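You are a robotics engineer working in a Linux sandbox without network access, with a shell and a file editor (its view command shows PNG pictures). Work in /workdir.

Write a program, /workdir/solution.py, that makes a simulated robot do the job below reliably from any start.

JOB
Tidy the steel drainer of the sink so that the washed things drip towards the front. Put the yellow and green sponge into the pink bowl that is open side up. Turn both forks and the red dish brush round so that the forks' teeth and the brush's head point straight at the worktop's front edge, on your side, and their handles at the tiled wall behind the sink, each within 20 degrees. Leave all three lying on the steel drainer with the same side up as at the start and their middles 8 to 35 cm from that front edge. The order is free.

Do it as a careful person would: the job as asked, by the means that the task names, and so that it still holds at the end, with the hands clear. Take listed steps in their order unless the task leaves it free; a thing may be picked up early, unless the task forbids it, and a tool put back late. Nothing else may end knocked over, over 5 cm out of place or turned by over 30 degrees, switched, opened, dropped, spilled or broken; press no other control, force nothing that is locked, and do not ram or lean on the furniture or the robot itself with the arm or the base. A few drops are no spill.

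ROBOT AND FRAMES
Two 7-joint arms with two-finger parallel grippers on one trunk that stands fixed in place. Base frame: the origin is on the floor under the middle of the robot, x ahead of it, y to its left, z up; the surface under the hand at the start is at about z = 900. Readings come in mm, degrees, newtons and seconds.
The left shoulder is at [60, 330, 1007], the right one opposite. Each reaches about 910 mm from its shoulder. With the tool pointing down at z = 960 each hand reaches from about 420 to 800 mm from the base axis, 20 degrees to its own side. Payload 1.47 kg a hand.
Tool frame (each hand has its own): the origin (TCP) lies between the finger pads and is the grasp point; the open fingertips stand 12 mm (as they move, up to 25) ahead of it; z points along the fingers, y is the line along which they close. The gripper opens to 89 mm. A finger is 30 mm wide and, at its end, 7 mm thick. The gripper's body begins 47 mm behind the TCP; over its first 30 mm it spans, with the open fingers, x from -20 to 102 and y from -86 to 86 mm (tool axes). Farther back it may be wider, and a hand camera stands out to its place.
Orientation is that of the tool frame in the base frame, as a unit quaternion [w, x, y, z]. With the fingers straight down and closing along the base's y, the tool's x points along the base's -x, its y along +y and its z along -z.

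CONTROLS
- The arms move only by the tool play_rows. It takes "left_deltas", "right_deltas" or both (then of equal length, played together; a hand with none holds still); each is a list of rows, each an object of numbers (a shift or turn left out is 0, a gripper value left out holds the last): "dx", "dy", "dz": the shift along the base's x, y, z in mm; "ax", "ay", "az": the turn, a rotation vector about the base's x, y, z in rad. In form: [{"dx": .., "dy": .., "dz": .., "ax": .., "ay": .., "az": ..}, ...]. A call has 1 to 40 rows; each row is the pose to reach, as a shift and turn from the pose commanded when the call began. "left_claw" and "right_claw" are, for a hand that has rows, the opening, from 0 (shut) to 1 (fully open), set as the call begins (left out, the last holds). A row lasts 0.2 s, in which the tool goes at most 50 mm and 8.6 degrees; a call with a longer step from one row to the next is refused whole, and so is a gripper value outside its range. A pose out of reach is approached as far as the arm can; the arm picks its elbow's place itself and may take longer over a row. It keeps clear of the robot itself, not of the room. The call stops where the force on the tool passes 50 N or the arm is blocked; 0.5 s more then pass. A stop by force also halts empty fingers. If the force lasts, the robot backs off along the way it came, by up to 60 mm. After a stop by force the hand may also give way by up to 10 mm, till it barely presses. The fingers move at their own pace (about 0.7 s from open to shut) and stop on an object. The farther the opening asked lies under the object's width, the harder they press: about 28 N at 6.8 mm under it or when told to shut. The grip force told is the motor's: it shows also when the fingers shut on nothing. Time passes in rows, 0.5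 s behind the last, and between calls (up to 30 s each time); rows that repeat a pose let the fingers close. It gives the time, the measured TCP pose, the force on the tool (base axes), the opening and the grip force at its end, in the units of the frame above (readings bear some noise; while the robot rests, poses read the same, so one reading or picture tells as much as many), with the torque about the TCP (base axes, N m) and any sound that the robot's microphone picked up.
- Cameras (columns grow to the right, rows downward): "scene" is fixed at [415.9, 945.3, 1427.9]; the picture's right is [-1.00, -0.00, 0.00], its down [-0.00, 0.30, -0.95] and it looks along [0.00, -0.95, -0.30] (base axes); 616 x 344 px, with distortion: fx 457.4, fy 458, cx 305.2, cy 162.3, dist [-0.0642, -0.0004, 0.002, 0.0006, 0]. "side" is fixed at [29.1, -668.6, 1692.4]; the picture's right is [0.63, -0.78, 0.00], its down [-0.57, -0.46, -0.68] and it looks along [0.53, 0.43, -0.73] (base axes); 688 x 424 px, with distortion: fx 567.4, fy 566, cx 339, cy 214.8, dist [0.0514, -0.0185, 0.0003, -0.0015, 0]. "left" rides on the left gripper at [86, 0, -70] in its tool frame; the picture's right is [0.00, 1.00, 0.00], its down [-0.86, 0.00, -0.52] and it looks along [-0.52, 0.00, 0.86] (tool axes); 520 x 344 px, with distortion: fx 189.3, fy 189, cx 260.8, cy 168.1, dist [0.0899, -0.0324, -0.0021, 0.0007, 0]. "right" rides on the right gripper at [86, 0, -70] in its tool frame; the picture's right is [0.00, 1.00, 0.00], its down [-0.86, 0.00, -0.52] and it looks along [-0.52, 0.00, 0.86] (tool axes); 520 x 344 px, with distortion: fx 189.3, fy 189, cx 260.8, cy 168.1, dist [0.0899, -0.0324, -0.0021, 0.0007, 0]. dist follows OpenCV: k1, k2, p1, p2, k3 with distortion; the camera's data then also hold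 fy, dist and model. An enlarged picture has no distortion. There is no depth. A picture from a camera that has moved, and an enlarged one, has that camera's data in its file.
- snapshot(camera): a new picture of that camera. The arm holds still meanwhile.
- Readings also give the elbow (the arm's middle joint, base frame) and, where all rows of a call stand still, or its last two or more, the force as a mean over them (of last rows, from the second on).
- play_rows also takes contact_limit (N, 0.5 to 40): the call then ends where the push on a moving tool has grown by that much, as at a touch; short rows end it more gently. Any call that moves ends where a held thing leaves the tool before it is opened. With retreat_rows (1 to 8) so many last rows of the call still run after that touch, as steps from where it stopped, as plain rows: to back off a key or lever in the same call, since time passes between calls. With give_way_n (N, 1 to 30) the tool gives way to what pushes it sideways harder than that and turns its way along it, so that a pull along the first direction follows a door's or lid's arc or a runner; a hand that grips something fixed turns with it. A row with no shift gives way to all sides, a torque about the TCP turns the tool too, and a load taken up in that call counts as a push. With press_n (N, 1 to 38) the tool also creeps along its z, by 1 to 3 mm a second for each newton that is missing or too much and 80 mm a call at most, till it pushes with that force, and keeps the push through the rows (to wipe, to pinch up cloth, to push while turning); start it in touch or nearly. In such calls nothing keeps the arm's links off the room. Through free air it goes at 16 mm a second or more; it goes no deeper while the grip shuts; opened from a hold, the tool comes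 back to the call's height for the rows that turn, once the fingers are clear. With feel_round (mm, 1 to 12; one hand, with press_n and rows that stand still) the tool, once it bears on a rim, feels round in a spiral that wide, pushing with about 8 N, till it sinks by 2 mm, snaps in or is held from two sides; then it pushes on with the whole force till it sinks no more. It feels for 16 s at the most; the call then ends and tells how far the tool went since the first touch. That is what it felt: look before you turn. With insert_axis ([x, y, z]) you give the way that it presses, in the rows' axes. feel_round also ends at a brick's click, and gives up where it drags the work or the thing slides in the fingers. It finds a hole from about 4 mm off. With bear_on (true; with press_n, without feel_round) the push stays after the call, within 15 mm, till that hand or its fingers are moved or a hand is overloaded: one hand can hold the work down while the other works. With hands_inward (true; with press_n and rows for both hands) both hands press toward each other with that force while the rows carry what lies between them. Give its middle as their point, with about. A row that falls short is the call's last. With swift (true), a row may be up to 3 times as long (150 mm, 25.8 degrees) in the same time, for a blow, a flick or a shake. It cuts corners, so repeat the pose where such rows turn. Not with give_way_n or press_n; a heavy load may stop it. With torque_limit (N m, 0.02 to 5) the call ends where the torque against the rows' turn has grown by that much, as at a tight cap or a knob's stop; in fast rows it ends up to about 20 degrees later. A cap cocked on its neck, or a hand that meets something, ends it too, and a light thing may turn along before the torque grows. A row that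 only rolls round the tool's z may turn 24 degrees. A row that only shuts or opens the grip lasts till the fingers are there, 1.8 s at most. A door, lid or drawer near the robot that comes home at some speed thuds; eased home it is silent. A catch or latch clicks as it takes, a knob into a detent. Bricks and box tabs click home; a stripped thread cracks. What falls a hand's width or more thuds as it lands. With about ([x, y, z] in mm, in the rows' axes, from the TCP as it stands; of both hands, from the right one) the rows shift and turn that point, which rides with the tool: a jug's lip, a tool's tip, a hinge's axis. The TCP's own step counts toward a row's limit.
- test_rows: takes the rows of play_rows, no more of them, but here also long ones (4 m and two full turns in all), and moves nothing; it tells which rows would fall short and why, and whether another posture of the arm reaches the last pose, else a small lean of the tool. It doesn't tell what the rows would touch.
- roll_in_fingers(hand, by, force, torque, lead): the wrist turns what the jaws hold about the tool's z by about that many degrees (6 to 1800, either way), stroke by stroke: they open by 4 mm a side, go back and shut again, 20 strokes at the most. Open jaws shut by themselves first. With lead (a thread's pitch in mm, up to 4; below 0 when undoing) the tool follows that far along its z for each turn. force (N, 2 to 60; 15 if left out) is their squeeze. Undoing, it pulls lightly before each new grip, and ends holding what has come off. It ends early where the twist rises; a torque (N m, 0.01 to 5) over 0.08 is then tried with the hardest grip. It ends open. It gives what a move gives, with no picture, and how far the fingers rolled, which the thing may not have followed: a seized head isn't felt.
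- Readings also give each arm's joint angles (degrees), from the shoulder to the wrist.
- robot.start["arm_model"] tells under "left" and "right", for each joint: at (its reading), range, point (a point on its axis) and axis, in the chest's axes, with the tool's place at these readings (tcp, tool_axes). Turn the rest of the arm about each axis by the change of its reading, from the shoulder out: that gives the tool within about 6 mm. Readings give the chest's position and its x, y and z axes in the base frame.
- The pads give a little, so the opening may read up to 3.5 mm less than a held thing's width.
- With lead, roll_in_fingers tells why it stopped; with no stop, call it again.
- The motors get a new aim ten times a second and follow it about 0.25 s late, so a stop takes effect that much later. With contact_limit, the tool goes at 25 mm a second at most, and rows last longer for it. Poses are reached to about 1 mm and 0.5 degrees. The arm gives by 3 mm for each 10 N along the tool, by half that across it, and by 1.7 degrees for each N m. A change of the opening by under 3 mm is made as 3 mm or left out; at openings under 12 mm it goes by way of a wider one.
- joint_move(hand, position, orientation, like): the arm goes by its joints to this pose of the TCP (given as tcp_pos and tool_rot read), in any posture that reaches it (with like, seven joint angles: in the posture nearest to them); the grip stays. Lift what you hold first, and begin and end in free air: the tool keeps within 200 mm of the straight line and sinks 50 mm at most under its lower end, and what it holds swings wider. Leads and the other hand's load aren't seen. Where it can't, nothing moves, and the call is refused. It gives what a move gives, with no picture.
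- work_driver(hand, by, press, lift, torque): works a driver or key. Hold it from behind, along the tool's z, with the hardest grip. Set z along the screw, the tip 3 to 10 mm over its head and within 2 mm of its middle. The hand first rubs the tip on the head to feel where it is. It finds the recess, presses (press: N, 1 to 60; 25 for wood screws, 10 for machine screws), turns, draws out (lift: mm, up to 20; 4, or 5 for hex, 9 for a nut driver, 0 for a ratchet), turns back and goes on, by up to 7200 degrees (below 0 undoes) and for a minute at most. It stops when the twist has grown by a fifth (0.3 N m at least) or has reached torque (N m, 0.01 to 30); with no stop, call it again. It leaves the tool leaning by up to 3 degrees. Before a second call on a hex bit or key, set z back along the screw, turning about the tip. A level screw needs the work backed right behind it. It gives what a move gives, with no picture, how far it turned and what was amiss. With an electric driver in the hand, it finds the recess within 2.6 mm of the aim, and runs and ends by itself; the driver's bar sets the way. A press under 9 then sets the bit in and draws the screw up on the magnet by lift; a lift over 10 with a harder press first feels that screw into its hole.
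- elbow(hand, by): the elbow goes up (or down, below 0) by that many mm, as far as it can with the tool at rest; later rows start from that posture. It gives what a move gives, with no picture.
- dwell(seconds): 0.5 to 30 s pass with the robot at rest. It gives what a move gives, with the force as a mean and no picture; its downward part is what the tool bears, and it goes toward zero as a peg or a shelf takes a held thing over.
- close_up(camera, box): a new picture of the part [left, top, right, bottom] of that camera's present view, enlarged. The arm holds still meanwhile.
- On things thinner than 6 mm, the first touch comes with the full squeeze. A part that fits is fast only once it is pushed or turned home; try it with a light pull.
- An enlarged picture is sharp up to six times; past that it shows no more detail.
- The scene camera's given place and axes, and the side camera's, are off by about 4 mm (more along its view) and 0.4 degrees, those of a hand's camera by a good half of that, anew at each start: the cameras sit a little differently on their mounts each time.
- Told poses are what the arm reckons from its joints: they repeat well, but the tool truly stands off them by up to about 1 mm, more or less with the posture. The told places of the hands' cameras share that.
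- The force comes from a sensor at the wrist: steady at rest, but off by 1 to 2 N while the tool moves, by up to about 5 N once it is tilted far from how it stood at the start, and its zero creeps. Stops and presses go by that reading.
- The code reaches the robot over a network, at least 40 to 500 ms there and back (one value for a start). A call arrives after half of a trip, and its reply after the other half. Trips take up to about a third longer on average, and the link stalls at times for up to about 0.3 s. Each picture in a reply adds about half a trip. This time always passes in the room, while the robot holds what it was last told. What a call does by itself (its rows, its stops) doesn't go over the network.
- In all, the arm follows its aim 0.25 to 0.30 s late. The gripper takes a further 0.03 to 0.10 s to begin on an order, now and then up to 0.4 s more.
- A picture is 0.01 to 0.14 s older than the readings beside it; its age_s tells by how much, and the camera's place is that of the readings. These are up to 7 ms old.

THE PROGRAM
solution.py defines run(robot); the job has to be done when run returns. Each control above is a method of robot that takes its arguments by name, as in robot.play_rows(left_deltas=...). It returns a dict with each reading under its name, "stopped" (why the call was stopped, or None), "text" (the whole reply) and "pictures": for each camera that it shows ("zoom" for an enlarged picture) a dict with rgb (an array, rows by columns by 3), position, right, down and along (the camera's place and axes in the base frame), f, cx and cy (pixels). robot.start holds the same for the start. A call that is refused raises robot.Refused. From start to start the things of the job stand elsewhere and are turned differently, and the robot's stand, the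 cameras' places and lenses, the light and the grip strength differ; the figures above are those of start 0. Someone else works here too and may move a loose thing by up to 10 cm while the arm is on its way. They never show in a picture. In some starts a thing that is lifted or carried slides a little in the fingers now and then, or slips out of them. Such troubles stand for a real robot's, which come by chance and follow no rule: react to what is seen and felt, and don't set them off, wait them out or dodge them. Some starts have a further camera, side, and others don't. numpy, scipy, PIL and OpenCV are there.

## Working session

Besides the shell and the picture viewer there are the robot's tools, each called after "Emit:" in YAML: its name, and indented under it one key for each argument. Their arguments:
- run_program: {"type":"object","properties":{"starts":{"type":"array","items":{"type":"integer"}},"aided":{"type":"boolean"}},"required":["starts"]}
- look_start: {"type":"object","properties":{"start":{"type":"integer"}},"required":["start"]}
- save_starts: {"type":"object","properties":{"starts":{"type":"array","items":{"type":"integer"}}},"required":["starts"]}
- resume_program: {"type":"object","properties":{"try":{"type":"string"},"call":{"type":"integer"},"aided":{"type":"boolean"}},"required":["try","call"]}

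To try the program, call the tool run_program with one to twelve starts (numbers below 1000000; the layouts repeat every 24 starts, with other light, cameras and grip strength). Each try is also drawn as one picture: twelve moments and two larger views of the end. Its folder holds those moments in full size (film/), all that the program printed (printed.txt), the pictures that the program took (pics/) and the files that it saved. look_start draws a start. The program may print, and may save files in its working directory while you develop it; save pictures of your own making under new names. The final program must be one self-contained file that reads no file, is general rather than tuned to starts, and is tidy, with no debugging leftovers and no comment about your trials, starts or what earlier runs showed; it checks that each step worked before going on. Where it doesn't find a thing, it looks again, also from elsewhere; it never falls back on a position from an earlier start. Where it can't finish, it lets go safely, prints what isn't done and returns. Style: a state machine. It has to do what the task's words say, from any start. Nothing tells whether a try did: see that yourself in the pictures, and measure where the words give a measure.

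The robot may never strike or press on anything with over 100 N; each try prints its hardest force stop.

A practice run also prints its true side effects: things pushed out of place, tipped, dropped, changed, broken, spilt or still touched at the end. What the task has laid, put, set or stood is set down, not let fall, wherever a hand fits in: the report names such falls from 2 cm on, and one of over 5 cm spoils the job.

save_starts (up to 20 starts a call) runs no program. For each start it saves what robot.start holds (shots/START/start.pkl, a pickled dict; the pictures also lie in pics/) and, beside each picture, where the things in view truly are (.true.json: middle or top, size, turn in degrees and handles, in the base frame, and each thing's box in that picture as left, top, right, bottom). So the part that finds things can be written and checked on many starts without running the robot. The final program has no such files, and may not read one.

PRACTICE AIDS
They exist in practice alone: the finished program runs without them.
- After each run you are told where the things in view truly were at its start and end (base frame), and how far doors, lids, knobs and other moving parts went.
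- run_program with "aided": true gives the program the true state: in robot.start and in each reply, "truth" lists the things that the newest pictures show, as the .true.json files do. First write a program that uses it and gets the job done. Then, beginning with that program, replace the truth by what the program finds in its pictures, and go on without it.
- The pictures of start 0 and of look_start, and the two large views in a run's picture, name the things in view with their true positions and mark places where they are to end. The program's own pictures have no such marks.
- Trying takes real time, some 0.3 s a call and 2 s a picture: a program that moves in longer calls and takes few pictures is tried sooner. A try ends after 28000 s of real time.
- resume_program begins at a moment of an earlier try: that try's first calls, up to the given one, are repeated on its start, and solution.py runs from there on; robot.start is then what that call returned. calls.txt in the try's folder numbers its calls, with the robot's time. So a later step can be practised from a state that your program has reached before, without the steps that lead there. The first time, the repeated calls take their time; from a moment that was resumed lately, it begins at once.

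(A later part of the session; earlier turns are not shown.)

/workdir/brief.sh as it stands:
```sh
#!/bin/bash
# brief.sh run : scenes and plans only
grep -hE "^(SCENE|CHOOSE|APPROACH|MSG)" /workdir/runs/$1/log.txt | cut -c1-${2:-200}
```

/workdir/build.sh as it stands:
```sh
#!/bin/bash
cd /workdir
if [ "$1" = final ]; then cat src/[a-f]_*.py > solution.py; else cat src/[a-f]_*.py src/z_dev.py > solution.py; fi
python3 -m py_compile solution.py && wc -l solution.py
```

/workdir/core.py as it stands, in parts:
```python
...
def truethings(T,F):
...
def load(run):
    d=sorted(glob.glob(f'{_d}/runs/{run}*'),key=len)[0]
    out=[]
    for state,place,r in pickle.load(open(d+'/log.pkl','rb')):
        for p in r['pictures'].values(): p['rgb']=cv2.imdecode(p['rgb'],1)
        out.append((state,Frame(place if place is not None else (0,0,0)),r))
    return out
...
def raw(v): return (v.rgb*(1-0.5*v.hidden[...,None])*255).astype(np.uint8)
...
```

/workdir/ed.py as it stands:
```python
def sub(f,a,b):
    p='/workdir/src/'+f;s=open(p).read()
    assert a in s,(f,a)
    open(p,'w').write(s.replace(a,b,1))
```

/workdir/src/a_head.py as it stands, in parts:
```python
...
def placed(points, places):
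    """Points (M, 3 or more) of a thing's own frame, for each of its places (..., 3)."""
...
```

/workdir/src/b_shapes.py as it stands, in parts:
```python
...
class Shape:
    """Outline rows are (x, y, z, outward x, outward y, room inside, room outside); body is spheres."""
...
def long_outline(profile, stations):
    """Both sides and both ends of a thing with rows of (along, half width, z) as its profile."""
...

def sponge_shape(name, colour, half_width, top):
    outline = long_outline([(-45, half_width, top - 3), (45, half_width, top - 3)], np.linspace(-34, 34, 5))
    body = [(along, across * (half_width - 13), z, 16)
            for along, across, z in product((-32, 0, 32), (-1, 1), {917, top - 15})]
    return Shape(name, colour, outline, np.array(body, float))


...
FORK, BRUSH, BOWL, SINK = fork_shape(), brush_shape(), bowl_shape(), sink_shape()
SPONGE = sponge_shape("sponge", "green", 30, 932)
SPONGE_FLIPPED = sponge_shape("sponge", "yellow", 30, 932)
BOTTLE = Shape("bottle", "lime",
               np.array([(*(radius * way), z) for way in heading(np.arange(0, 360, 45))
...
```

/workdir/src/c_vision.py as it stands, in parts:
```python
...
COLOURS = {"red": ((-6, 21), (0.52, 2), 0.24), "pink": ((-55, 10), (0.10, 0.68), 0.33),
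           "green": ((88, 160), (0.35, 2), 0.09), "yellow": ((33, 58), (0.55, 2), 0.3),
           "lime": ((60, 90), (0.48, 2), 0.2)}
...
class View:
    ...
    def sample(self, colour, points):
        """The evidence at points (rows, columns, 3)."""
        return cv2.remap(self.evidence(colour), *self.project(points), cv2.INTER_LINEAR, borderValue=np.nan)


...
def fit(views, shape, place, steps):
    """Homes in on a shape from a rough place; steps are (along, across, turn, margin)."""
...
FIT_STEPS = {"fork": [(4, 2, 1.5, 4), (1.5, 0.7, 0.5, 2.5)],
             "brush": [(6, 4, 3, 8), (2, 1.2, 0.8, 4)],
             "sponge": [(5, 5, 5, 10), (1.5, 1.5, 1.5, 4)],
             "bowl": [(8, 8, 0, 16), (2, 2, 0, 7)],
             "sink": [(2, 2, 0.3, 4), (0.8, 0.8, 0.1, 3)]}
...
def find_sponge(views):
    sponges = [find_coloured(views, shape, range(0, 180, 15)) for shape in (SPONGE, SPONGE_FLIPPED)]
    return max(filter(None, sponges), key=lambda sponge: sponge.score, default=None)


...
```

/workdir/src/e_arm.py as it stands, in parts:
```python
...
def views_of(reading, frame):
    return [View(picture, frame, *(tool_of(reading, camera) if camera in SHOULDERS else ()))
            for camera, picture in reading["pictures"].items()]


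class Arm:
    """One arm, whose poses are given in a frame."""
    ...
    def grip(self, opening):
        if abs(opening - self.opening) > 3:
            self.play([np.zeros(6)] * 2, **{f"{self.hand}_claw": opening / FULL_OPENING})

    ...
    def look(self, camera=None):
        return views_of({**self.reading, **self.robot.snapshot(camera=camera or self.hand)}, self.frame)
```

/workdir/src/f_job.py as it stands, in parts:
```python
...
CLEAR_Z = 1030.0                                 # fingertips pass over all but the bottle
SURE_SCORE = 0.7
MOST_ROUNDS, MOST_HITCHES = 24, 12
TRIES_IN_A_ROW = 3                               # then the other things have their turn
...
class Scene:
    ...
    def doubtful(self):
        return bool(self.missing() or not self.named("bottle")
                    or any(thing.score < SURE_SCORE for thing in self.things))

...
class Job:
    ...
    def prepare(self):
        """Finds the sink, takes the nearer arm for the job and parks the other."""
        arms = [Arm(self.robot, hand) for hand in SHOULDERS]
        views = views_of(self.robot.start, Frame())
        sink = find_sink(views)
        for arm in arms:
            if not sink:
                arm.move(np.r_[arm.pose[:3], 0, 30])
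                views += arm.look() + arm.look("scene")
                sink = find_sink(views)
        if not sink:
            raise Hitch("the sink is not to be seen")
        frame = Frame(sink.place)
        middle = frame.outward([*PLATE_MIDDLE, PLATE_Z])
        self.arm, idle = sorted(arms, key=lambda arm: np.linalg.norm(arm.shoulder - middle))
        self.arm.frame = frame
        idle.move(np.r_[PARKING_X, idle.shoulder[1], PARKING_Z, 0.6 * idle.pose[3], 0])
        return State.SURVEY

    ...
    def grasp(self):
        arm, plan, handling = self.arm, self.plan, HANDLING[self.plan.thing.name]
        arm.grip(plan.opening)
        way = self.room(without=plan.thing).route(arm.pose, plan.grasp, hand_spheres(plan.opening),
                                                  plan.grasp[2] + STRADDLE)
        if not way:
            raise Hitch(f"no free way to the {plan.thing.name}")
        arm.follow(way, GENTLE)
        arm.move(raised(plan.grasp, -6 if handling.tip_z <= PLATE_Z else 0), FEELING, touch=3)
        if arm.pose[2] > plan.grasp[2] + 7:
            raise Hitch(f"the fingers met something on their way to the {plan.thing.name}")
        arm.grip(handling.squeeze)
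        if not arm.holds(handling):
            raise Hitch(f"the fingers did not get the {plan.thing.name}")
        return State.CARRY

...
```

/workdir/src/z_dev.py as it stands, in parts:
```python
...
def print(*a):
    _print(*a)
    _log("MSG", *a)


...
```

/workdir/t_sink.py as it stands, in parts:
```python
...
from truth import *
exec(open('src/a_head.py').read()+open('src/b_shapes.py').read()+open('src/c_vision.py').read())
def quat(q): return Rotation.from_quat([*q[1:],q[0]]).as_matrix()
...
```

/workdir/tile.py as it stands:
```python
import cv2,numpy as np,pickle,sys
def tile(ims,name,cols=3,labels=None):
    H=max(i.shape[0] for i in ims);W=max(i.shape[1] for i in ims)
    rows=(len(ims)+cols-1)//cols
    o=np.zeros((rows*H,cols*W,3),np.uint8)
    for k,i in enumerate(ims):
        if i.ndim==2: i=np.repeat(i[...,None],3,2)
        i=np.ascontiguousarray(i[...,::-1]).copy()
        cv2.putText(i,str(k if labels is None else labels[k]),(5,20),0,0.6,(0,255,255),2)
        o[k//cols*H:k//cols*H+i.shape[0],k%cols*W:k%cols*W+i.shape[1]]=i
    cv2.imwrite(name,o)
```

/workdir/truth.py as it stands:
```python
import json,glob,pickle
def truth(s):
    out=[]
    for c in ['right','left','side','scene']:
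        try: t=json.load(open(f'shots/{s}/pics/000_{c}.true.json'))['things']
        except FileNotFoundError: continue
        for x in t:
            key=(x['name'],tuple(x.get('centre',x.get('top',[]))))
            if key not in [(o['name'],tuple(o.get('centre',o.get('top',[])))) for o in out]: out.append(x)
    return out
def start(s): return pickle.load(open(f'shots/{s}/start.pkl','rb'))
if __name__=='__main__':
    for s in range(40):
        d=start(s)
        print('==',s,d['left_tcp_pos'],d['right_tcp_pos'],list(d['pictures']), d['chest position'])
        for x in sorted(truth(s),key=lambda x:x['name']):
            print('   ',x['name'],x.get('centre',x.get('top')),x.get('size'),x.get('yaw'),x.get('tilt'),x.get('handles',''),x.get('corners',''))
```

View /workdir/view/sheet.png

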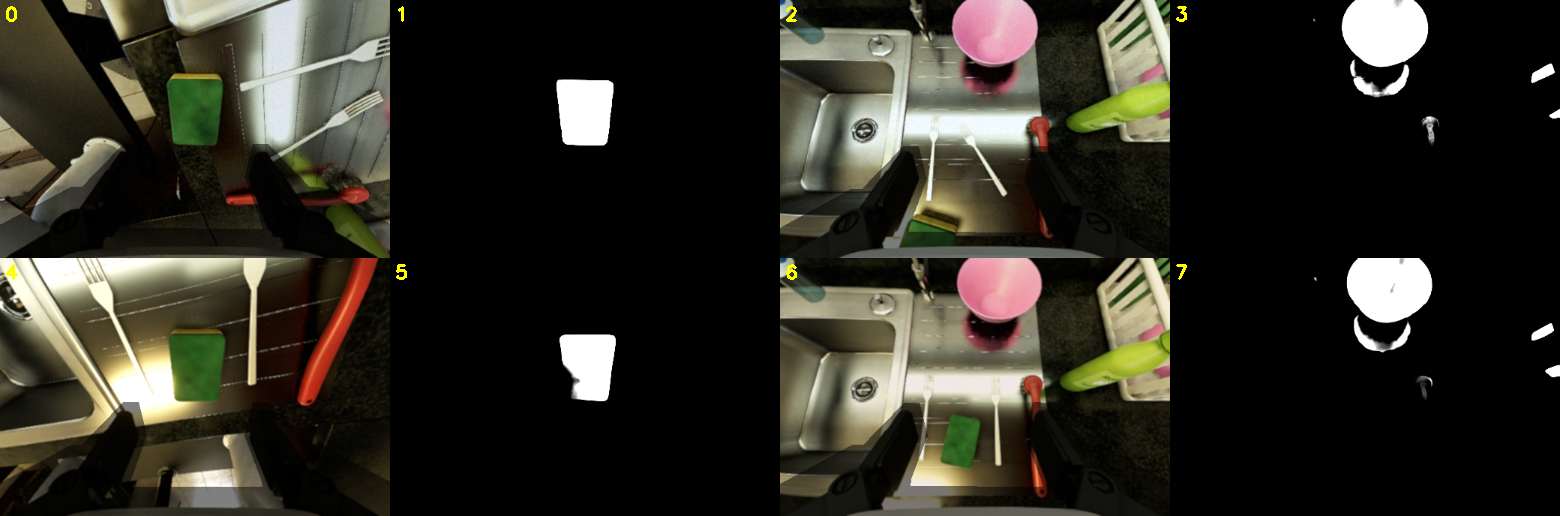

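```bash
cd /workdir && python3 - <<'E'
from core import *
import glob
for d in sorted(glob.glob('runs/0*_start*')):
    n=d.split('/')[-1]
    if not os.path.exists(d+'/log.pkl') or n<'007': continue
    L=load(n)
    s,F,r=[x for x in L if x[0]=='APPROACH'][0]
    v=views_of(r,F)[0]
    hand=list(r['pictures'])[0]
    class R: start=r
    arm=Arm(R,hand);arm.frame=F
    p=arm.pose
    t=fit([v],SPONGE,[p[0],p[1],p[3]],FIT_STEPS['sponge'])
    xs=np.arange(-70,70,.25)
    def ext(axis,z):
        pts=np.zeros((len(xs),3));pts[:,axis]=xs;pts[:,2]=z
        e=np.nan_to_num(v.sample('green',placed(pts,[t.place]))[0])>.5
        return xs[e].min(),xs[e].max()
    P=r['pictures'][hand]
    print(n,'%.2f'%t.score,'len',ext(0,929),'wid',ext(1,929),'f',P['f'],P.get('fy'),'z',round(p[2]))
E
```

```text
007_start0 1.00 len (np.float64(-47.0), np.float64(48.25)) wid (np.float64(-32.0), np.float64(31.75)) f 189.3 189.0 z 1031
008_start12 0.72 len (np.float64(-47.5), np.float64(50.75)) wid (np.float64(-31.0), np.float64(24.75)) f 189.3 189.0 z 1031
008_start2 0.81 len (np.float64(-46.25), np.float64(48.75)) wid (np.float64(-33.25), np.float64(33.0)) f 189.3 189.0 z 1031
008_start21 1.00 len (np.float64(-46.25), np.float64(47.25)) wid (np.float64(-32.25), np.float64(31.0)) f 189.3 189.0 z 1031
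008_start7 0.94 len (np.float64(-45.75), np.float64(47.0)) wid (np.float64(-29.0), np.float64(28.75)) f 189.3 189.0 z 1031
009_start17 0.87 len (np.float64(-46.5), np.float64(47.25)) wid (np.float64(-29.75), np.float64(27.75)) f 189.3 189.0 z 1031
009_start20 0.95 len (np.float64(-49.0), np.float64(48.5)) wid (np.float64(-32.25), np.float64(32.25)) f 189.3 189.0 z 1030
009_start21 1.00 len (np.float64(-46.5), np.float64(47.0)) wid (np.float64(-31.5), np.float64(32.0)) f 189.3 189.0 z 1031
009_start23 0.63 len (np.float64(-37.75), np.float64(40.75)) wid (np.float64(-32.0), np.float64(30.0)) f 189.3 189.0 z 1032
009_start3 0.63 len (np.float64(-46.0), np.float64(54.75)) wid (np.float64(-33.75), np.float64(31.75)) f 189.3 189.0 z 1032
009_start4 1.00 len (np.float64(-45.75), np.float64(45.75)) wid (np.float64(-29.5), np.float64(30.75)) f 189.3 189.0 z 1030
009_start5 0.92 len (np.float64(-48.75), np.float64(48.0)) wid (np.float64(-33.0), np.float64(30.0)) f 189.3 189.0 z 1031
009_start8 0.93 len (np.float64(-48.25), np.float64(47.25)) wid (np.float64(-32.25), np.float64(29.25)) f 189.3 189.0 z 1030
013_start102 0.96 len (np.float64(-48.0), np.float64(48.75)) wid (np.float64(-32.5), np.float64(31.25)) f 189.3 189.0 z 1031
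013_start105 1.00 len (np.float64(-48.0), np.float64(47.5)) wid (np.float64(-31.25), np.float64(31.75)) f 189.3 189.0 z 1030
013_start106 0.74 len (np.float64(-48.75), np.float64(47.5)) wid (np.float64(-30.25), np.float64(24.75)) f 189.3 189.0 z 1030
013_start107 0.45 len (np.float64(-50.5), np.float64(47.75)) wid (np.float64(-35.5), np.float64(33.5)) f 189.3 189.0 z 1031
013_start116 0.99 len (np.float64(-48.25), np.float64(47.5)) wid (np.float64(-32.5), np.float64(31.25)) f 189.3 189.0 z 1030
013_start121 0.87 len (np.float64(-48.0), np.float64(47.25)) wid (np.float64(-29.5), np.float64(27.25)) f 189.3 189.0 z 1031
```

```bash
cd /workdir && python3 - <<'E'
from ed import sub
sub('b_shapes.py','''def sponge_shape(name, colour, half_width, top):
    outline = long_outline([(-45, half_width, top - 3), (45, half_width, top - 3)], np.linspace(-34, 34, 5))
    body = [(along, across * (half_width - 13), z, 16)
            for along, across, z in product((-32, 0, 32), (-1, 1), {917, top - 15})]
    return Shape(name, colour, outline, np.array(body, float))
''','''def sponge_shape(colour):
    outline = long_outline([(-46, 31, 932), (46, 31, 932)], np.linspace(-34, 34, 5))
    return Shape("sponge", colour, outline, np.array(list(product((-32, 0, 32), (-17, 17), [917], [16])), float))
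''')
sub('b_shapes.py','''SPONGE = sponge_shape("sponge", "green", 30, 932)
SPONGE_FLIPPED = sponge_shape("sponge", "yellow", 30, 932)
''','''SPONGE, SPONGE_FLIPPED = sponge_shape("green"), sponge_shape("yellow")
''')
sub('c_vision.py','"sponge": [(5, 5, 5, 10), (1.5, 1.5, 1.5, 4)]','"sponge": [(5, 5, 5, 10), (1.5, 1.5, 1.5, 5.5)]')
sub('c_vision.py','"green": ((88, 160)','"green": ((83, 160)')
sub('f_job.py','SURE_SCORE = 0.7\n','SURE_SCORE = {"fork": 0.7, "brush": 0.6, "sponge": 0.6, "bowl": 0.6, "bottle": 0.6}\n')
sub('f_job.py','thing.score < SURE_SCORE for','thing.score < SURE_SCORE[thing.name] for')
sub('f_job.py','''        arm.grip(handling.squeeze)
''','''        arm.look()
        arm.grip(handling.squeeze)
''')
E
./build.sh; python3 - <<'E'
from core import *
import glob
for d in sorted(glob.glob('runs/0*_start*')):
    n=d.split('/')[-1]
    if not os.path.exists(d+'/log.pkl') or n<'007': continue
    L=load(n)
    s,F,r=[x for x in L if x[0]=='APPROACH'][0]
    v=views_of(r,F)[0]
    st=int(n.split('start')[1])%24
    tr=[t for t in truethings(r.get('truth') or truth(st),F) if t.name=='sponge'][0]
    t=fit([v],SPONGE,tr.place+[3,-3,4],FIT_STEPS['sponge'])
    vs=[views_of(r,F)[0] for s,F0,r in L[:4]]
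    t2=find_sponge(vs)
    e=t.place-tr.place;e[2]=(e[2]+90)%180-90
    e2=t2.place-tr.place;e2[2]=(e2[2]+90)%180-90
    print(n,'%.2f'%t.score,e,' survey %.2f'%t2.score,e2,t2.shape.colour)
E
```

```text
1181 solution.py
007_start0 1.00 [ 0.8 -0.2 -0.7]  survey 0.99 [1.7 0.5 0. ] green
008_start12 1.00 [ 0.7 -3.8 -0.2]  survey 0.99 [ 2.2 -1.3  0.6] green
008_start2 1.00 [-2.1  2.4 -1. ]  survey 0.99 [ 2.1  2.9 -0.3] green
008_start21 1.00 [ 6.1  0.1 -0.3]  survey 1.00 [-3.6 -0.3 -0.6] green
008_start7 1.00 [ 0.4 -3.6  1.5]  survey 1.00 [-0.1 -0.8 -0.2] green
009_start17 0.97 [ 0.7 -4.9  1.8]  survey 1.00 [-0.7  0.4 -0.2] green
009_start20 1.00 [ 2.2  1.3 -0.2]  survey 1.00 [ 1.9  0.3 -1. ] green
009_start21 1.00 [ 6.1  0.  -0.4]  survey 1.00 [-3.6 -0.1 -0.7] green
009_start23 0.86 [ 5.4 -0.8 -1.6]  survey 1.00 [-1.9 -1.2 -0.1] green
009_start3 1.00 [-1.   0.4  0.3]  survey 0.92 [-3.2  0.4  1.1] green
009_start4 1.00 [-0.5 -1.2 -0.2]  survey 1.00 [ 3.  -1.8 -2.9] green
009_start5 1.00 [-0.3 -0.2 -0.5]  survey 1.00 [ 2.   0.8 -0.2] green
009_start8 1.00 [-2.   0.2 -0.4]  survey 1.00 [-0.9 -0.6 -0.7] green
013_start102 1.00 [-1.7  0.3 -0.7]  survey 1.00 [-0.5  1.3  0.2] green
013_start105 1.00 [ 0.9 -1.3 -0.4]  survey 1.00 [ 1.5 -0.2 -0.6] green
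013_start106 0.99 [-0.6 -2.1  3.1]  survey 0.99 [ 0.2  2.4 -0.3] green
013_start107 1.00 [-2.1  0.5 -0.4]  survey 0.98 [0.9 3.2 0.5] green
013_start116 1.00 [ 0.9  0.1 -0.4]  survey 1.00 [ 1.  -0.5 -1.6] green
013_start121 1.00 [-1.1 -2.8  2.6]  survey 1.00 [-0.1  0.4  0.6] green
```

Emit:
run_program:
  starts: [109,110,111,112,114,115,118,104]

```text
start 109: the program ran to its end; ended at 230 s after 117 calls; force stops 0; side effects: none; picture: runs/014_start109/film.png
truly, at the start (base frame, mm): sponge middle [380.0, -267.0, 917.0]; mixing bowl middle [779.0, -437.0, 941.0], turned -7.0 degrees; fork middle [472.0, -185.0, 906.0], turned -90.0 degrees; steel drainer top [550.0, -320.0, 902.0], turned -90.0 degrees; fork middle [462.0, -350.0, 906.0], turned -90.0 degrees; dish brush middle [441.0, -430.0, 921.0], turned 0.0 degrees; dish soap bottle middle [551.0, -540.0, 1000.0], turned -90.0 degrees
truly, at the end (base frame, mm): sponge middle [795.0, -434.0, 939.0]; mixing bowl middle [779.0, -437.0, 941.0], turned -7.0 degrees; fork middle [540.0, -209.0, 906.0], turned 89.0 degrees; steel drainer top [550.0, -320.0, 902.0], turned -90.0 degrees; fork middle [541.0, -279.0, 906.0], turned 90.0 degrees; dish brush middle [542.0, -381.0, 922.0], turned 179.0 degrees; plug middle [854.0, -70.0, 918.0], turned -90.0 degrees; filter tap lever middle [899.0, -206.0, 985.0], turned to -0.0 degrees (shut 0.0, open 60.0); water bottle middle [876.0, 110.0, 1045.0], turned -90.0 degrees; dish soap bottle middle [551.0, -540.0, 1000.0], turned -90.0 degrees
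truly, parts that move: filter tap lever turns from 0 (shut) to 60 (open) degrees: -0 at the start, -0 to -0 on the way, -0 at the end; worktop lamp switch turns from -7 (shut) to 7 (open) degrees: 7 at the start, 7 to 7 on the way, 7 at the end; pan cupboard door turns from 0 (shut) to 100 (open) degrees: 0 at the start, 0 to 0 on the way, 0 at the end
The drainer is tidy.

start 110: the program ran to its end; ended at 225 s after 126 calls; force stops 0; side effects: none; picture: runs/014_start110/film.png
truly, at the start (base frame, mm): sponge middle [378.0, -262.0, 918.0]; mixing bowl middle [659.0, -387.0, 941.0], turned -94.0 degrees; fork middle [425.0, -185.0, 906.0], turned -90.0 degrees; steel drainer top [450.0, -320.0, 902.0], turned -90.0 degrees; fork middle [443.0, -367.0, 906.0], turned -90.0 degrees; dish brush middle [394.0, -430.0, 921.0], turned 0.0 degrees; dish soap bottle middle [504.0, -540.0, 1000.0], turned -90.0 degrees
truly, at the end (base frame, mm): sponge middle [660.0, -386.0, 940.0]; mixing bowl middle [659.0, -387.0, 941.0], turned -94.0 degrees; fork middle [438.0, -213.0, 906.0], turned 89.0 degrees; steel drainer top [450.0, -320.0, 902.0], turned -90.0 degrees; fork middle [437.0, -283.0, 906.0], turned 90.0 degrees; dish brush middle [392.0, -394.0, 922.0], turned 179.0 degrees; kitchen sink tap spout middle [682.0, 342.0, 1174.0], turned to 0.0 degrees (shut 0.0, open 60.0); plug middle [754.0, -70.0, 918.0], turned -90.0 degrees; filter tap lever middle [799.0, -206.0, 985.0], turned to -0.0 degrees (shut 0.0, open 60.0); water bottle middle [776.0, 110.0, 1045.0], turned -90.0 degrees; dish soap bottle middle [504.0, -540.0, 1000.0], turned -90.0 degrees
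truly, parts that move: kitchen sink tap spout turns from 0 (shut) to 60 (open) degrees: 0 at the start, 0 to 0 on the way, 0 at the end; filter tap lever turns from 0 (shut) to 60 (open) degrees: -0 at the start, -0 to -0 on the way, -0 at the end; worktop lamp switch turns from -7 (shut) to 7 (open) degrees: 7 at the start, 7 to 7 on the way, 7 at the end
The drainer is tidy.

start 111: the program ran to its end; ended at 205 s after 118 calls; force stops 0; side effects: none; picture: runs/014_start111/film.png
truly, at the start (base frame, mm): sponge middle [425.0, -214.0, 918.0]; mixing bowl middle [845.0, -305.0, 941.0], turned 41.0 degrees; fork middle [479.0, -135.0, 906.0], turned -90.0 degrees; steel drainer top [550.0, -270.0, 902.0], turned -90.0 degrees; fork middle [469.0, -300.0, 906.0], turned -90.0 degrees; dish brush middle [448.0, -380.0, 921.0], turned 0.0 degrees; dish soap bottle middle [558.0, -490.0, 1000.0], turned -90.0 degrees
truly, at the end (base frame, mm): sponge middle [869.0, -307.0, 944.0]; mixing bowl middle [845.0, -305.0, 941.0], turned 41.0 degrees; fork middle [532.0, -167.0, 906.0], turned 90.0 degrees; steel drainer top [550.0, -270.0, 902.0], turned -90.0 degrees; fork middle [532.0, -237.0, 906.0], turned 90.0 degrees; dish brush middle [528.0, -348.0, 922.0], turned -180.0 degrees; plug middle [854.0, -20.0, 918.0], turned -90.0 degrees; filter tap lever middle [899.0, -156.0, 985.0], turned to -0.0 degrees (shut 0.0, open 60.0); water bottle middle [876.0, 160.0, 1045.0], turned -90.0 degrees; dish soap bottle middle [558.0, -490.0, 1000.0], turned -90.0 degrees
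truly, parts that move: filter tap lever turns from 0 (shut) to 60 (open) degrees: -0 at the start, -0 to -0 on the way, -0 at the end; worktop lamp switch turns from -7 (shut) to 7 (open) degrees: 7 at the start, 7 to 7 on the way, 7 at the end; pan cupboard door turns from 0 (shut) to 100 (open) degrees: 0 at the start, 0 to 0 on the way, 0 at the end
The drainer is tidy.

start 112: the program ran to its end; ended at 211 s after 120 calls; force stops 0; side effects: none; picture: runs/014_start112/film.png
truly, at the start (base frame, mm): sponge middle [569.0, -225.0, 918.0]; mixing bowl middle [788.0, -308.0, 941.0], turned -30.0 degrees; fork middle [446.0, -135.0, 906.0], turned -90.0 degrees; steel drainer top [500.0, -270.0, 902.0], turned -90.0 degrees; fork middle [469.0, -311.0, 906.0], turned -89.0 degrees; dish brush middle [415.0, -380.0, 921.0], turned 0.0 degrees; dish soap bottle middle [525.0, -490.0, 1000.0], turned -90.0 degrees
truly, at the end (base frame, mm): sponge middle [799.0, -309.0, 938.0]; mixing bowl middle [788.0, -308.0, 941.0], turned -30.0 degrees; fork middle [494.0, -165.0, 906.0], turned 90.0 degrees; steel drainer top [500.0, -270.0, 902.0], turned -90.0 degrees; fork middle [495.0, -234.0, 906.0], turned 90.0 degrees; dish brush middle [496.0, -315.0, 922.0], turned 180.0 degrees; plug middle [804.0, -20.0, 918.0], turned -90.0 degrees; filter tap lever middle [849.0, -156.0, 985.0], turned to -0.0 degrees (shut 0.0, open 60.0); kitchen sink tap spout middle [732.0, 392.0, 1174.0], turned to 0.0 degrees (shut 0.0, open 60.0); water bottle middle [826.0, 160.0, 1045.0], turned -90.0 degrees; dish soap bottle middle [525.0, -490.0, 1000.0], turned -90.0 degrees
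truly, parts that move: kitchen sink tap spout turns from 0 (shut) to 60 (open) degrees: 0 at the start, 0 to 0 on the way, 0 at the end; filter tap lever turns from 0 (shut) to 60 (open) degrees: -0 at the start, -0 to -0 on the way, -0 at the end; worktop lamp switch turns from -7 (shut) to 7 (open) degrees: 7 at the start, 7 to 7 on the way, 7 at the end
The drainer is tidy.

start 114: the program ran to its end; ended at 206 s after 126 calls; force stops 0; side effects: none; picture: runs/014_start114/film.png
truly, at the start (base frame, mm): sponge middle [402.0, -287.0, 918.0]; mixing bowl middle [749.0, -378.0, 941.0], turned 99.0 degrees; fork middle [522.0, -185.0, 906.0], turned -90.0 degrees; steel drainer top [550.0, -320.0, 902.0], turned -90.0 degrees; fork middle [512.0, -350.0, 906.0], turned -90.0 degrees; dish brush middle [491.0, -430.0, 921.0], turned 0.0 degrees; dish soap bottle middle [601.0, -540.0, 1000.0], turned -90.0 degrees
truly, at the end (base frame, mm): sponge middle [761.0, -378.0, 938.0]; mixing bowl middle [749.0, -378.0, 941.0], turned 99.0 degrees; fork middle [535.0, -211.0, 906.0], turned 90.0 degrees; steel drainer top [550.0, -320.0, 902.0], turned -90.0 degrees; fork middle [536.0, -280.0, 906.0], turned 90.0 degrees; dish brush middle [485.0, -381.0, 922.0], turned 180.0 degrees; plug middle [854.0, -70.0, 918.0], turned -90.0 degrees; filter tap lever middle [899.0, -206.0, 985.0], turned to -0.0 degrees (shut 0.0, open 60.0); water bottle middle [876.0, 110.0, 1045.0], turned -90.0 degrees; dish soap bottle middle [601.0, -540.0, 1000.0], turned -90.0 degrees
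truly, parts that move: filter tap lever turns from 0 (shut) to 60 (open) degrees: -0 at the start, -0 to -0 on the way, -0 at the end; pan cupboard door turns from 0 (shut) to 100 (open) degrees: 0 at the start, 0 to 0 on the way, 0 at the end; worktop lamp switch turns from -7 (shut) to 7 (open) degrees: 7 at the start, 7 to 7 on the way, 7 at the end
The drainer is tidy.

start 115: the program ran to its end; ended at 182 s after 114 calls; force stops 0; side effects: dish soap was pushed out of place; picture: runs/014_start115/film.png
truly, at the start (base frame, mm): sponge middle [516.0, -335.0, 918.0]; mixing bowl middle [804.0, -362.0, 941.0], turned 36.0 degrees; fork middle [473.0, -195.0, 906.0], turned -82.0 degrees; steel drainer top [500.0, -320.0, 902.0], turned -90.0 degrees; fork middle [501.0, -402.0, 906.0], turned -90.0 degrees; dish brush middle [480.0, -482.0, 922.0], turned 0.0 degrees; dish soap bottle middle [590.0, -592.0, 1000.0], turned -90.0 degrees
truly, at the end (base frame, mm): sponge middle [817.0, -361.0, 938.0]; mixing bowl middle [804.0, -362.0, 941.0], turned 36.0 degrees; fork middle [491.0, -212.0, 906.0], turned 90.0 degrees; steel drainer top [500.0, -320.0, 902.0], turned -90.0 degrees; fork middle [488.0, -281.0, 906.0], turned 90.0 degrees; dish brush middle [391.0, -383.0, 920.0], turned -179.0 degrees; plug middle [804.0, -70.0, 918.0], turned -90.0 degrees; filter tap lever middle [849.0, -206.0, 985.0], turned to -0.0 degrees (shut 0.0, open 60.0); kitchen sink tap spout middle [732.0, 342.0, 1174.0], turned to 0.0 degrees (shut 0.0, open 60.0); water bottle middle [826.0, 110.0, 1045.0], turned -90.0 degrees
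truly, parts that move: kitchen sink tap spout turns from 0 (shut) to 60 (open) degrees: 0 at the start, 0 to 0 on the way, 0 at the end; filter tap lever turns from 0 (shut) to 60 (open) degrees: -0 at the start, -0 to -0 on the way, -0 at the end; worktop lamp switch turns from -7 (shut) to 7 (open) degrees: 7 at the start, 7 to 7 on the way, 7 at the end
The drainer is tidy.

start 118: the program ran to its end; ended at 241 s after 128 calls; force stops 0; side effects: none; picture: runs/014_start118/film.png
truly, at the start (base frame, mm): sponge middle [451.0, -205.0, 918.0]; mixing bowl middle [761.0, -439.0, 941.0], turned -4.0 degrees; fork middle [489.0, -135.0, 906.0], turned -90.0 degrees; steel drainer top [500.0, -270.0, 902.0], turned -90.0 degrees; fork middle [479.0, -300.0, 906.0], turned -90.0 degrees; dish brush middle [458.0, -380.0, 922.0], turned 0.0 degrees; dish soap bottle middle [568.0, -490.0, 1000.0], turned -90.0 degrees
truly, at the end (base frame, mm): sponge middle [776.0, -439.0, 939.0]; mixing bowl middle [761.0, -439.0, 941.0], turned -4.0 degrees; fork middle [494.0, -162.0, 906.0], turned 90.0 degrees; steel drainer top [500.0, -270.0, 902.0], turned -90.0 degrees; fork middle [494.0, -233.0, 906.0], turned 90.0 degrees; dish brush middle [493.0, -353.0, 922.0], turned 179.0 degrees; plug middle [804.0, -20.0, 918.0], turned -90.0 degrees; filter tap lever middle [849.0, -156.0, 985.0], turned to -0.0 degrees (shut 0.0, open 60.0); kitchen sink tap spout middle [732.0, 392.0, 1174.0], turned to 0.0 degrees (shut 0.0, open 60.0); water bottle middle [826.0, 160.0, 1045.0], turned -90.0 degrees; dish soap bottle middle [568.0, -490.0, 1000.0], turned -90.0 degrees
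truly, parts that move: kitchen sink tap spout turns from 0 (shut) to 60 (open) degrees: 0 at the start, 0 to 0 on the way, 0 at the end; filter tap lever turns from 0 (shut) to 60 (open) degrees: -0 at the start, -0 to -0 on the way, -0 at the end; worktop lamp switch turns from -7 (shut) to 7 (open) degrees: 7 at the start, 7 to 7 on the way, 7 at the end
The drainer is tidy.

start 104: the program ran to its end; ended at 233 s after 139 calls; force stops 0; side effects: none; picture: runs/014_start104/film.png
truly, at the start (base frame, mm): sponge middle [403.0, -186.0, 918.0]; mixing bowl middle [781.0, -236.0, 941.0], turned 104.0 degrees; fork middle [582.0, -182.0, 907.0], turned -168.0 degrees; steel drainer top [550.0, -270.0, 902.0], turned -90.0 degrees; fork middle [551.0, -348.0, 906.0], turned -90.0 degrees; dish brush middle [530.0, -428.0, 922.0], turned 0.0 degrees; dish soap bottle middle [640.0, -538.0, 1000.0], turned -90.0 degrees
truly, at the end (base frame, mm): sponge middle [795.0, -235.0, 939.0]; mixing bowl middle [781.0, -236.0, 941.0], turned 104.0 degrees; fork middle [538.0, -165.0, 906.0], turned 90.0 degrees; steel drainer top [550.0, -270.0, 902.0], turned -90.0 degrees; fork middle [537.0, -235.0, 906.0], turned 90.0 degrees; dish brush middle [510.0, -346.0, 922.0], turned 180.0 degrees; plug middle [854.0, -20.0, 918.0], turned -90.0 degrees; filter tap lever middle [899.0, -156.0, 985.0], turned to -0.0 degrees (shut 0.0, open 60.0); water bottle middle [876.0, 160.0, 1045.0], turned -90.0 degrees
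truly, parts that move: filter tap lever turns from 0 (shut) to 60 (open) degrees: -0 at the start, -0 to -0 on the way, -0 at the end
GRASP: the fingers did not get the brush
The drainer is tidy.
```

```bash
cd /workdir && grep -A24 "^CHOOSE brush" runs/014_start115/log.txt | cut -c1-190; tail -3 runs/014_start115/log.txt | cut -c1-200; echo; ./brief.sh 014_start104 | tail -8
```

```text
CHOOSE brush [ 190.9 -164.1   -0.4] 0.94 grasp [ 180.9 -164.   933.3   -0.4    0. ] 54 drop [ 210.   -65.   933.3 -180.     0. ] z 955
    89 t142 r [ 215.4  189.8 1139.7  -19.9   15.2] o53.7 g0.1 F[0.5, 0.5, -0.4]  q [-25  -9  50  98  -4  77  46] ez 1302  
    90 t145 r [ 180.6 -164.8 1033.6   -0.5   -0.3] o53.7 g0.0 F[0.8, -0.1, 0.2]  q [-32  -8  11 114   2  74 -21] ez 1304  
APPROACH brush [ 193.  -165.    -0.4] 0.99 grasp [ 183.  -165.   933.3   -0.4    0. ] 54 drop [ 210.   -65.   933.3 -180.     0. ] z 955
    92 t147 r [ 183.1 -164.2  973.    -0.6   -0. ] o53.7 g0.0 F[-0.2, 0.3, -0.2]  q [-32  -6  11 122   2  64 -21] ez 1304  
    93 t150 r [ 183.2 -164.7  933.2   -0.2    0.1] o53.7 g0.0 F[1.0, 0.1, -0.4]  q [-31  -4  11 127   1  56 -20] ez 1303  
    95 t151 r [ 182.8 -164.8  933.8   -0.     0.2] o24.4 g26.3 F[1.1, 0.1, -0.3]  q [-31  -4  11 127   1  56 -21] ez 1303  
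    96 t152 r [ 183.2 -165.1  955.2   -0.5   -0.2] o24.4 g26.2 F[0.8, 0.3, -1.2]  q [-31  -5  11 124   1  61 -21] ez 1303  
    97 t154 r [209.9 -65.  954.9  -0.5   0.1] o24.4 g25.8 F[0.6, -0.1, -1.1]  q [-24  -5  17 124   2  60  -7] ez 1303  
    98 t158 r [210.3 -65.5 955.2 -90.1   0.2] o24.4 g26.7 F[0.4, -0.1, -0.2]  q [-26  -4  19 124   1  61  82] ez 1303  
    99 t162 r [ 210.2  -64.5  955.9 -180.3   -0. ] o24.4 g26.0 F[0.2, 0.1, -0.6]  q [-29  -5  22 124   2  61 172] ez 1303  
   100 t164 r [ 210.   -65.5  933.4 -179.9    0.1] o24.4 g25.6 F[0.7, -0.1, 0.3]  q [-28  -3  21 126   2  57 172] ez 1302 STOP stopped in row 8 (right hand): touch 
   101 t165 r [ 210.   -65.5  933.4 -179.9    0.1] o48.4 g0.0 F[0.6, 0.1, -0.1]  q [-28  -3  21 126   2  57 172] ez 1302  
   102 t166 r [ 209.3  -65.3  973.8 -180.     0. ] o48.4 g0.1 F[0.5, -0.3, 0.0]  q [-28  -6  21 122   2  64 171] ez 1303  
   103 t168 r [ 209.4  -64.6 1029.5 -180.     0.1] o48.4 g0.0 F[0.5, -0.1, -0.2]  q [-28  -8  20 114   3  73 171] ez 1304  
   104 t171 r [ 163.3  -15.6 1087.3  -85.8    7.2] o48.4 g0.0 F[0.8, 0.2, -0.2]  q [-16 -18  17 115  -2  81  86] ez 1301  
   105 t173 r [ 119.6   30.3 1140.8   -0.1   14.3] o48.4 g0.0 F[0.4, 0.3, 0.2]  q [  5 -35   2 124   0  77   7] ez 1278  
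   106 t175 r [ 119.5   30.  1139.8   -0.1   14.1] o88.4 g0.0 F[0.7, 0.6, 0.0]  q [  5 -35   3 124   0  77   7] ez 1278  
   108 t177 r [ 150.2 -140.8 1140.4    0.1   19.8] o88.4 g0.1 F[0.3, 0.4, -0.3]  q [  0 -31 -17 122  -3  69 -15] ez 1285  
   109 t178 r [ 150.1 -140.3 1140.6   -0.    19.8] o88.4 g0.0 F[-0.1, 0.6, -0.2] ELBOW q [  0 -31 -16 122  -4  68 -14] ez 1284  
   111 t180 r [ 200.1    0.7 1139.8   -0.2   44.9] o88.4 g0.0 F[0.6, 0.4, -0.1]  q [  1 -40   1 144  -2  32   4] ez 1264  
   113 t182 r [ 214.   189.4 1140.5  -19.9   15.2] o88.4 g0.0 F[0.2, 0.3, 0.3]  q [-5 -7 32 98 -8 77 49] ez 1303  
SCENE [ 289.6 -316.5   -0. ] home fork(203,107|-180)0.87 fork(199,37|180)0.88 brush(104,-64|-179)0.95 bowl(504,-43|0)0.78 bottle(271,-313|0)0.81 cpu 1.6
MSG The drainer is tidy.
   113 t182 r [ 214.   189.4 1140.5  -19.9   15.2] o88.4 g0.0 F[0.2, 0.3, 0.3]  q [-5 -7 32 98 -8 77 49] ez 1303  
SCENE [ 289.6 -316.5   -0. ] home fork(203,107|-180)0.87 fork(199,37|180)0.88 brush(104,-64|-179)0.95 bowl(504,-43|0)0.78 bottle(271,-313|0)0.81 cpu 1.6
MSG The drainer is tidy.

CHOOSE brush [ 190.2 -155.6   -0.2] 0.92 grasp [ 180.2 -155.6  933.3   -0.2    0. ] 54 drop [ 210.   -85.   933.3 -180.     0. ] z 955
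APPROACH brush [ 195.4 -155.8   -0.5] 0.98 grasp [ 185.4 -155.7  933.3   -0.5    0. ] 54 drop [ 210.   -85.   933.3 -180.     0. ] z 955
MSG GRASP: the fingers did not get the brush
SCENE [ 337.9 -269.2   -0.1] home fork(201,107|180)0.83 fork(200,37|180)0.86 brush(267,-199|0)0.94 bowl(441,37|0)0.99 bottle(304,-266|0)0.75 cpu 1.7
CHOOSE brush [ 266.5 -199.3    0.2] 0.94 grasp [ 226.5 -199.5  933.3 -179.8    0. ] 54 drop [215.  -75.  933.3   0.    0. ] z 955
APPROACH brush [ 264.9 -203.2    0.3] 0.95 grasp [ 224.9 -203.4  933.3 -179.7    0. ] 54 drop [215.  -75.  933.3  -0.    0. ] z 955
SCENE [ 337.  -268.9   -0.1] home fork(202,106|180)0.83 fork(201,37|180)0.85 brush(174,-73|-180)0.92 bowl(441,37|0)0.97 bottle(305,-263|0)0.78 cpu 1.9
MSG The drainer is tidy.
```

View /workdir/runs/014_start115/film.png

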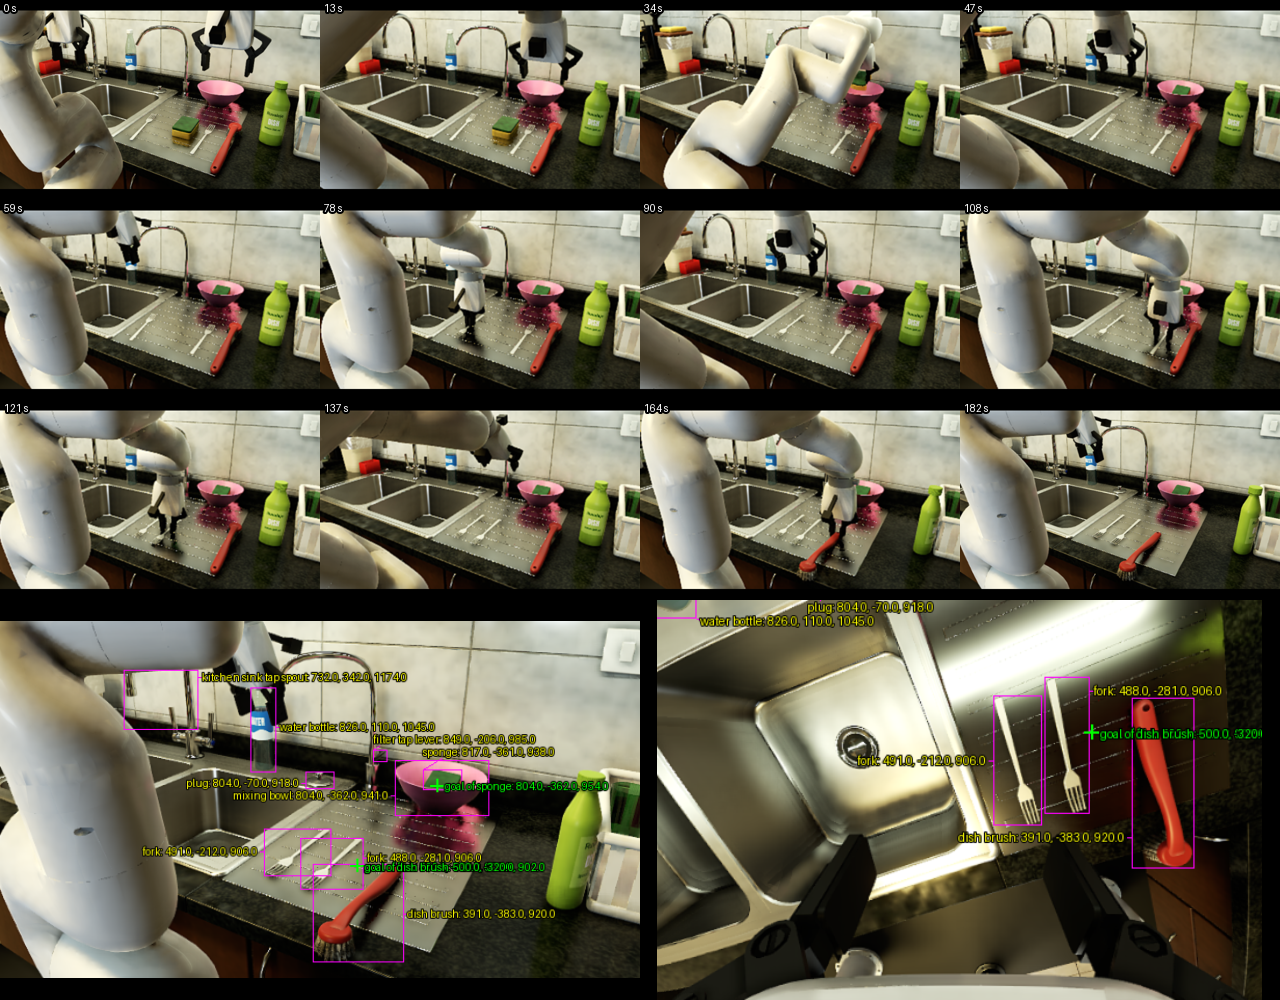

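```bash
cd /workdir && python3 - <<'E'
from core import *
ims=[];lab=[]
for n in ('014_start115','014_start104','014_start110'):
    L=load(n)
    for s,F,r in [x for x in L if x[0]=='GRASP'][:4]:
        v=views_of(r,F)[0]
        ims.append(cv2.resize(raw(v),(390,258)));lab.append(n[4:])
tile(ims,'view/sheet.png',4,lab)
E
```

```text
(no output)
```

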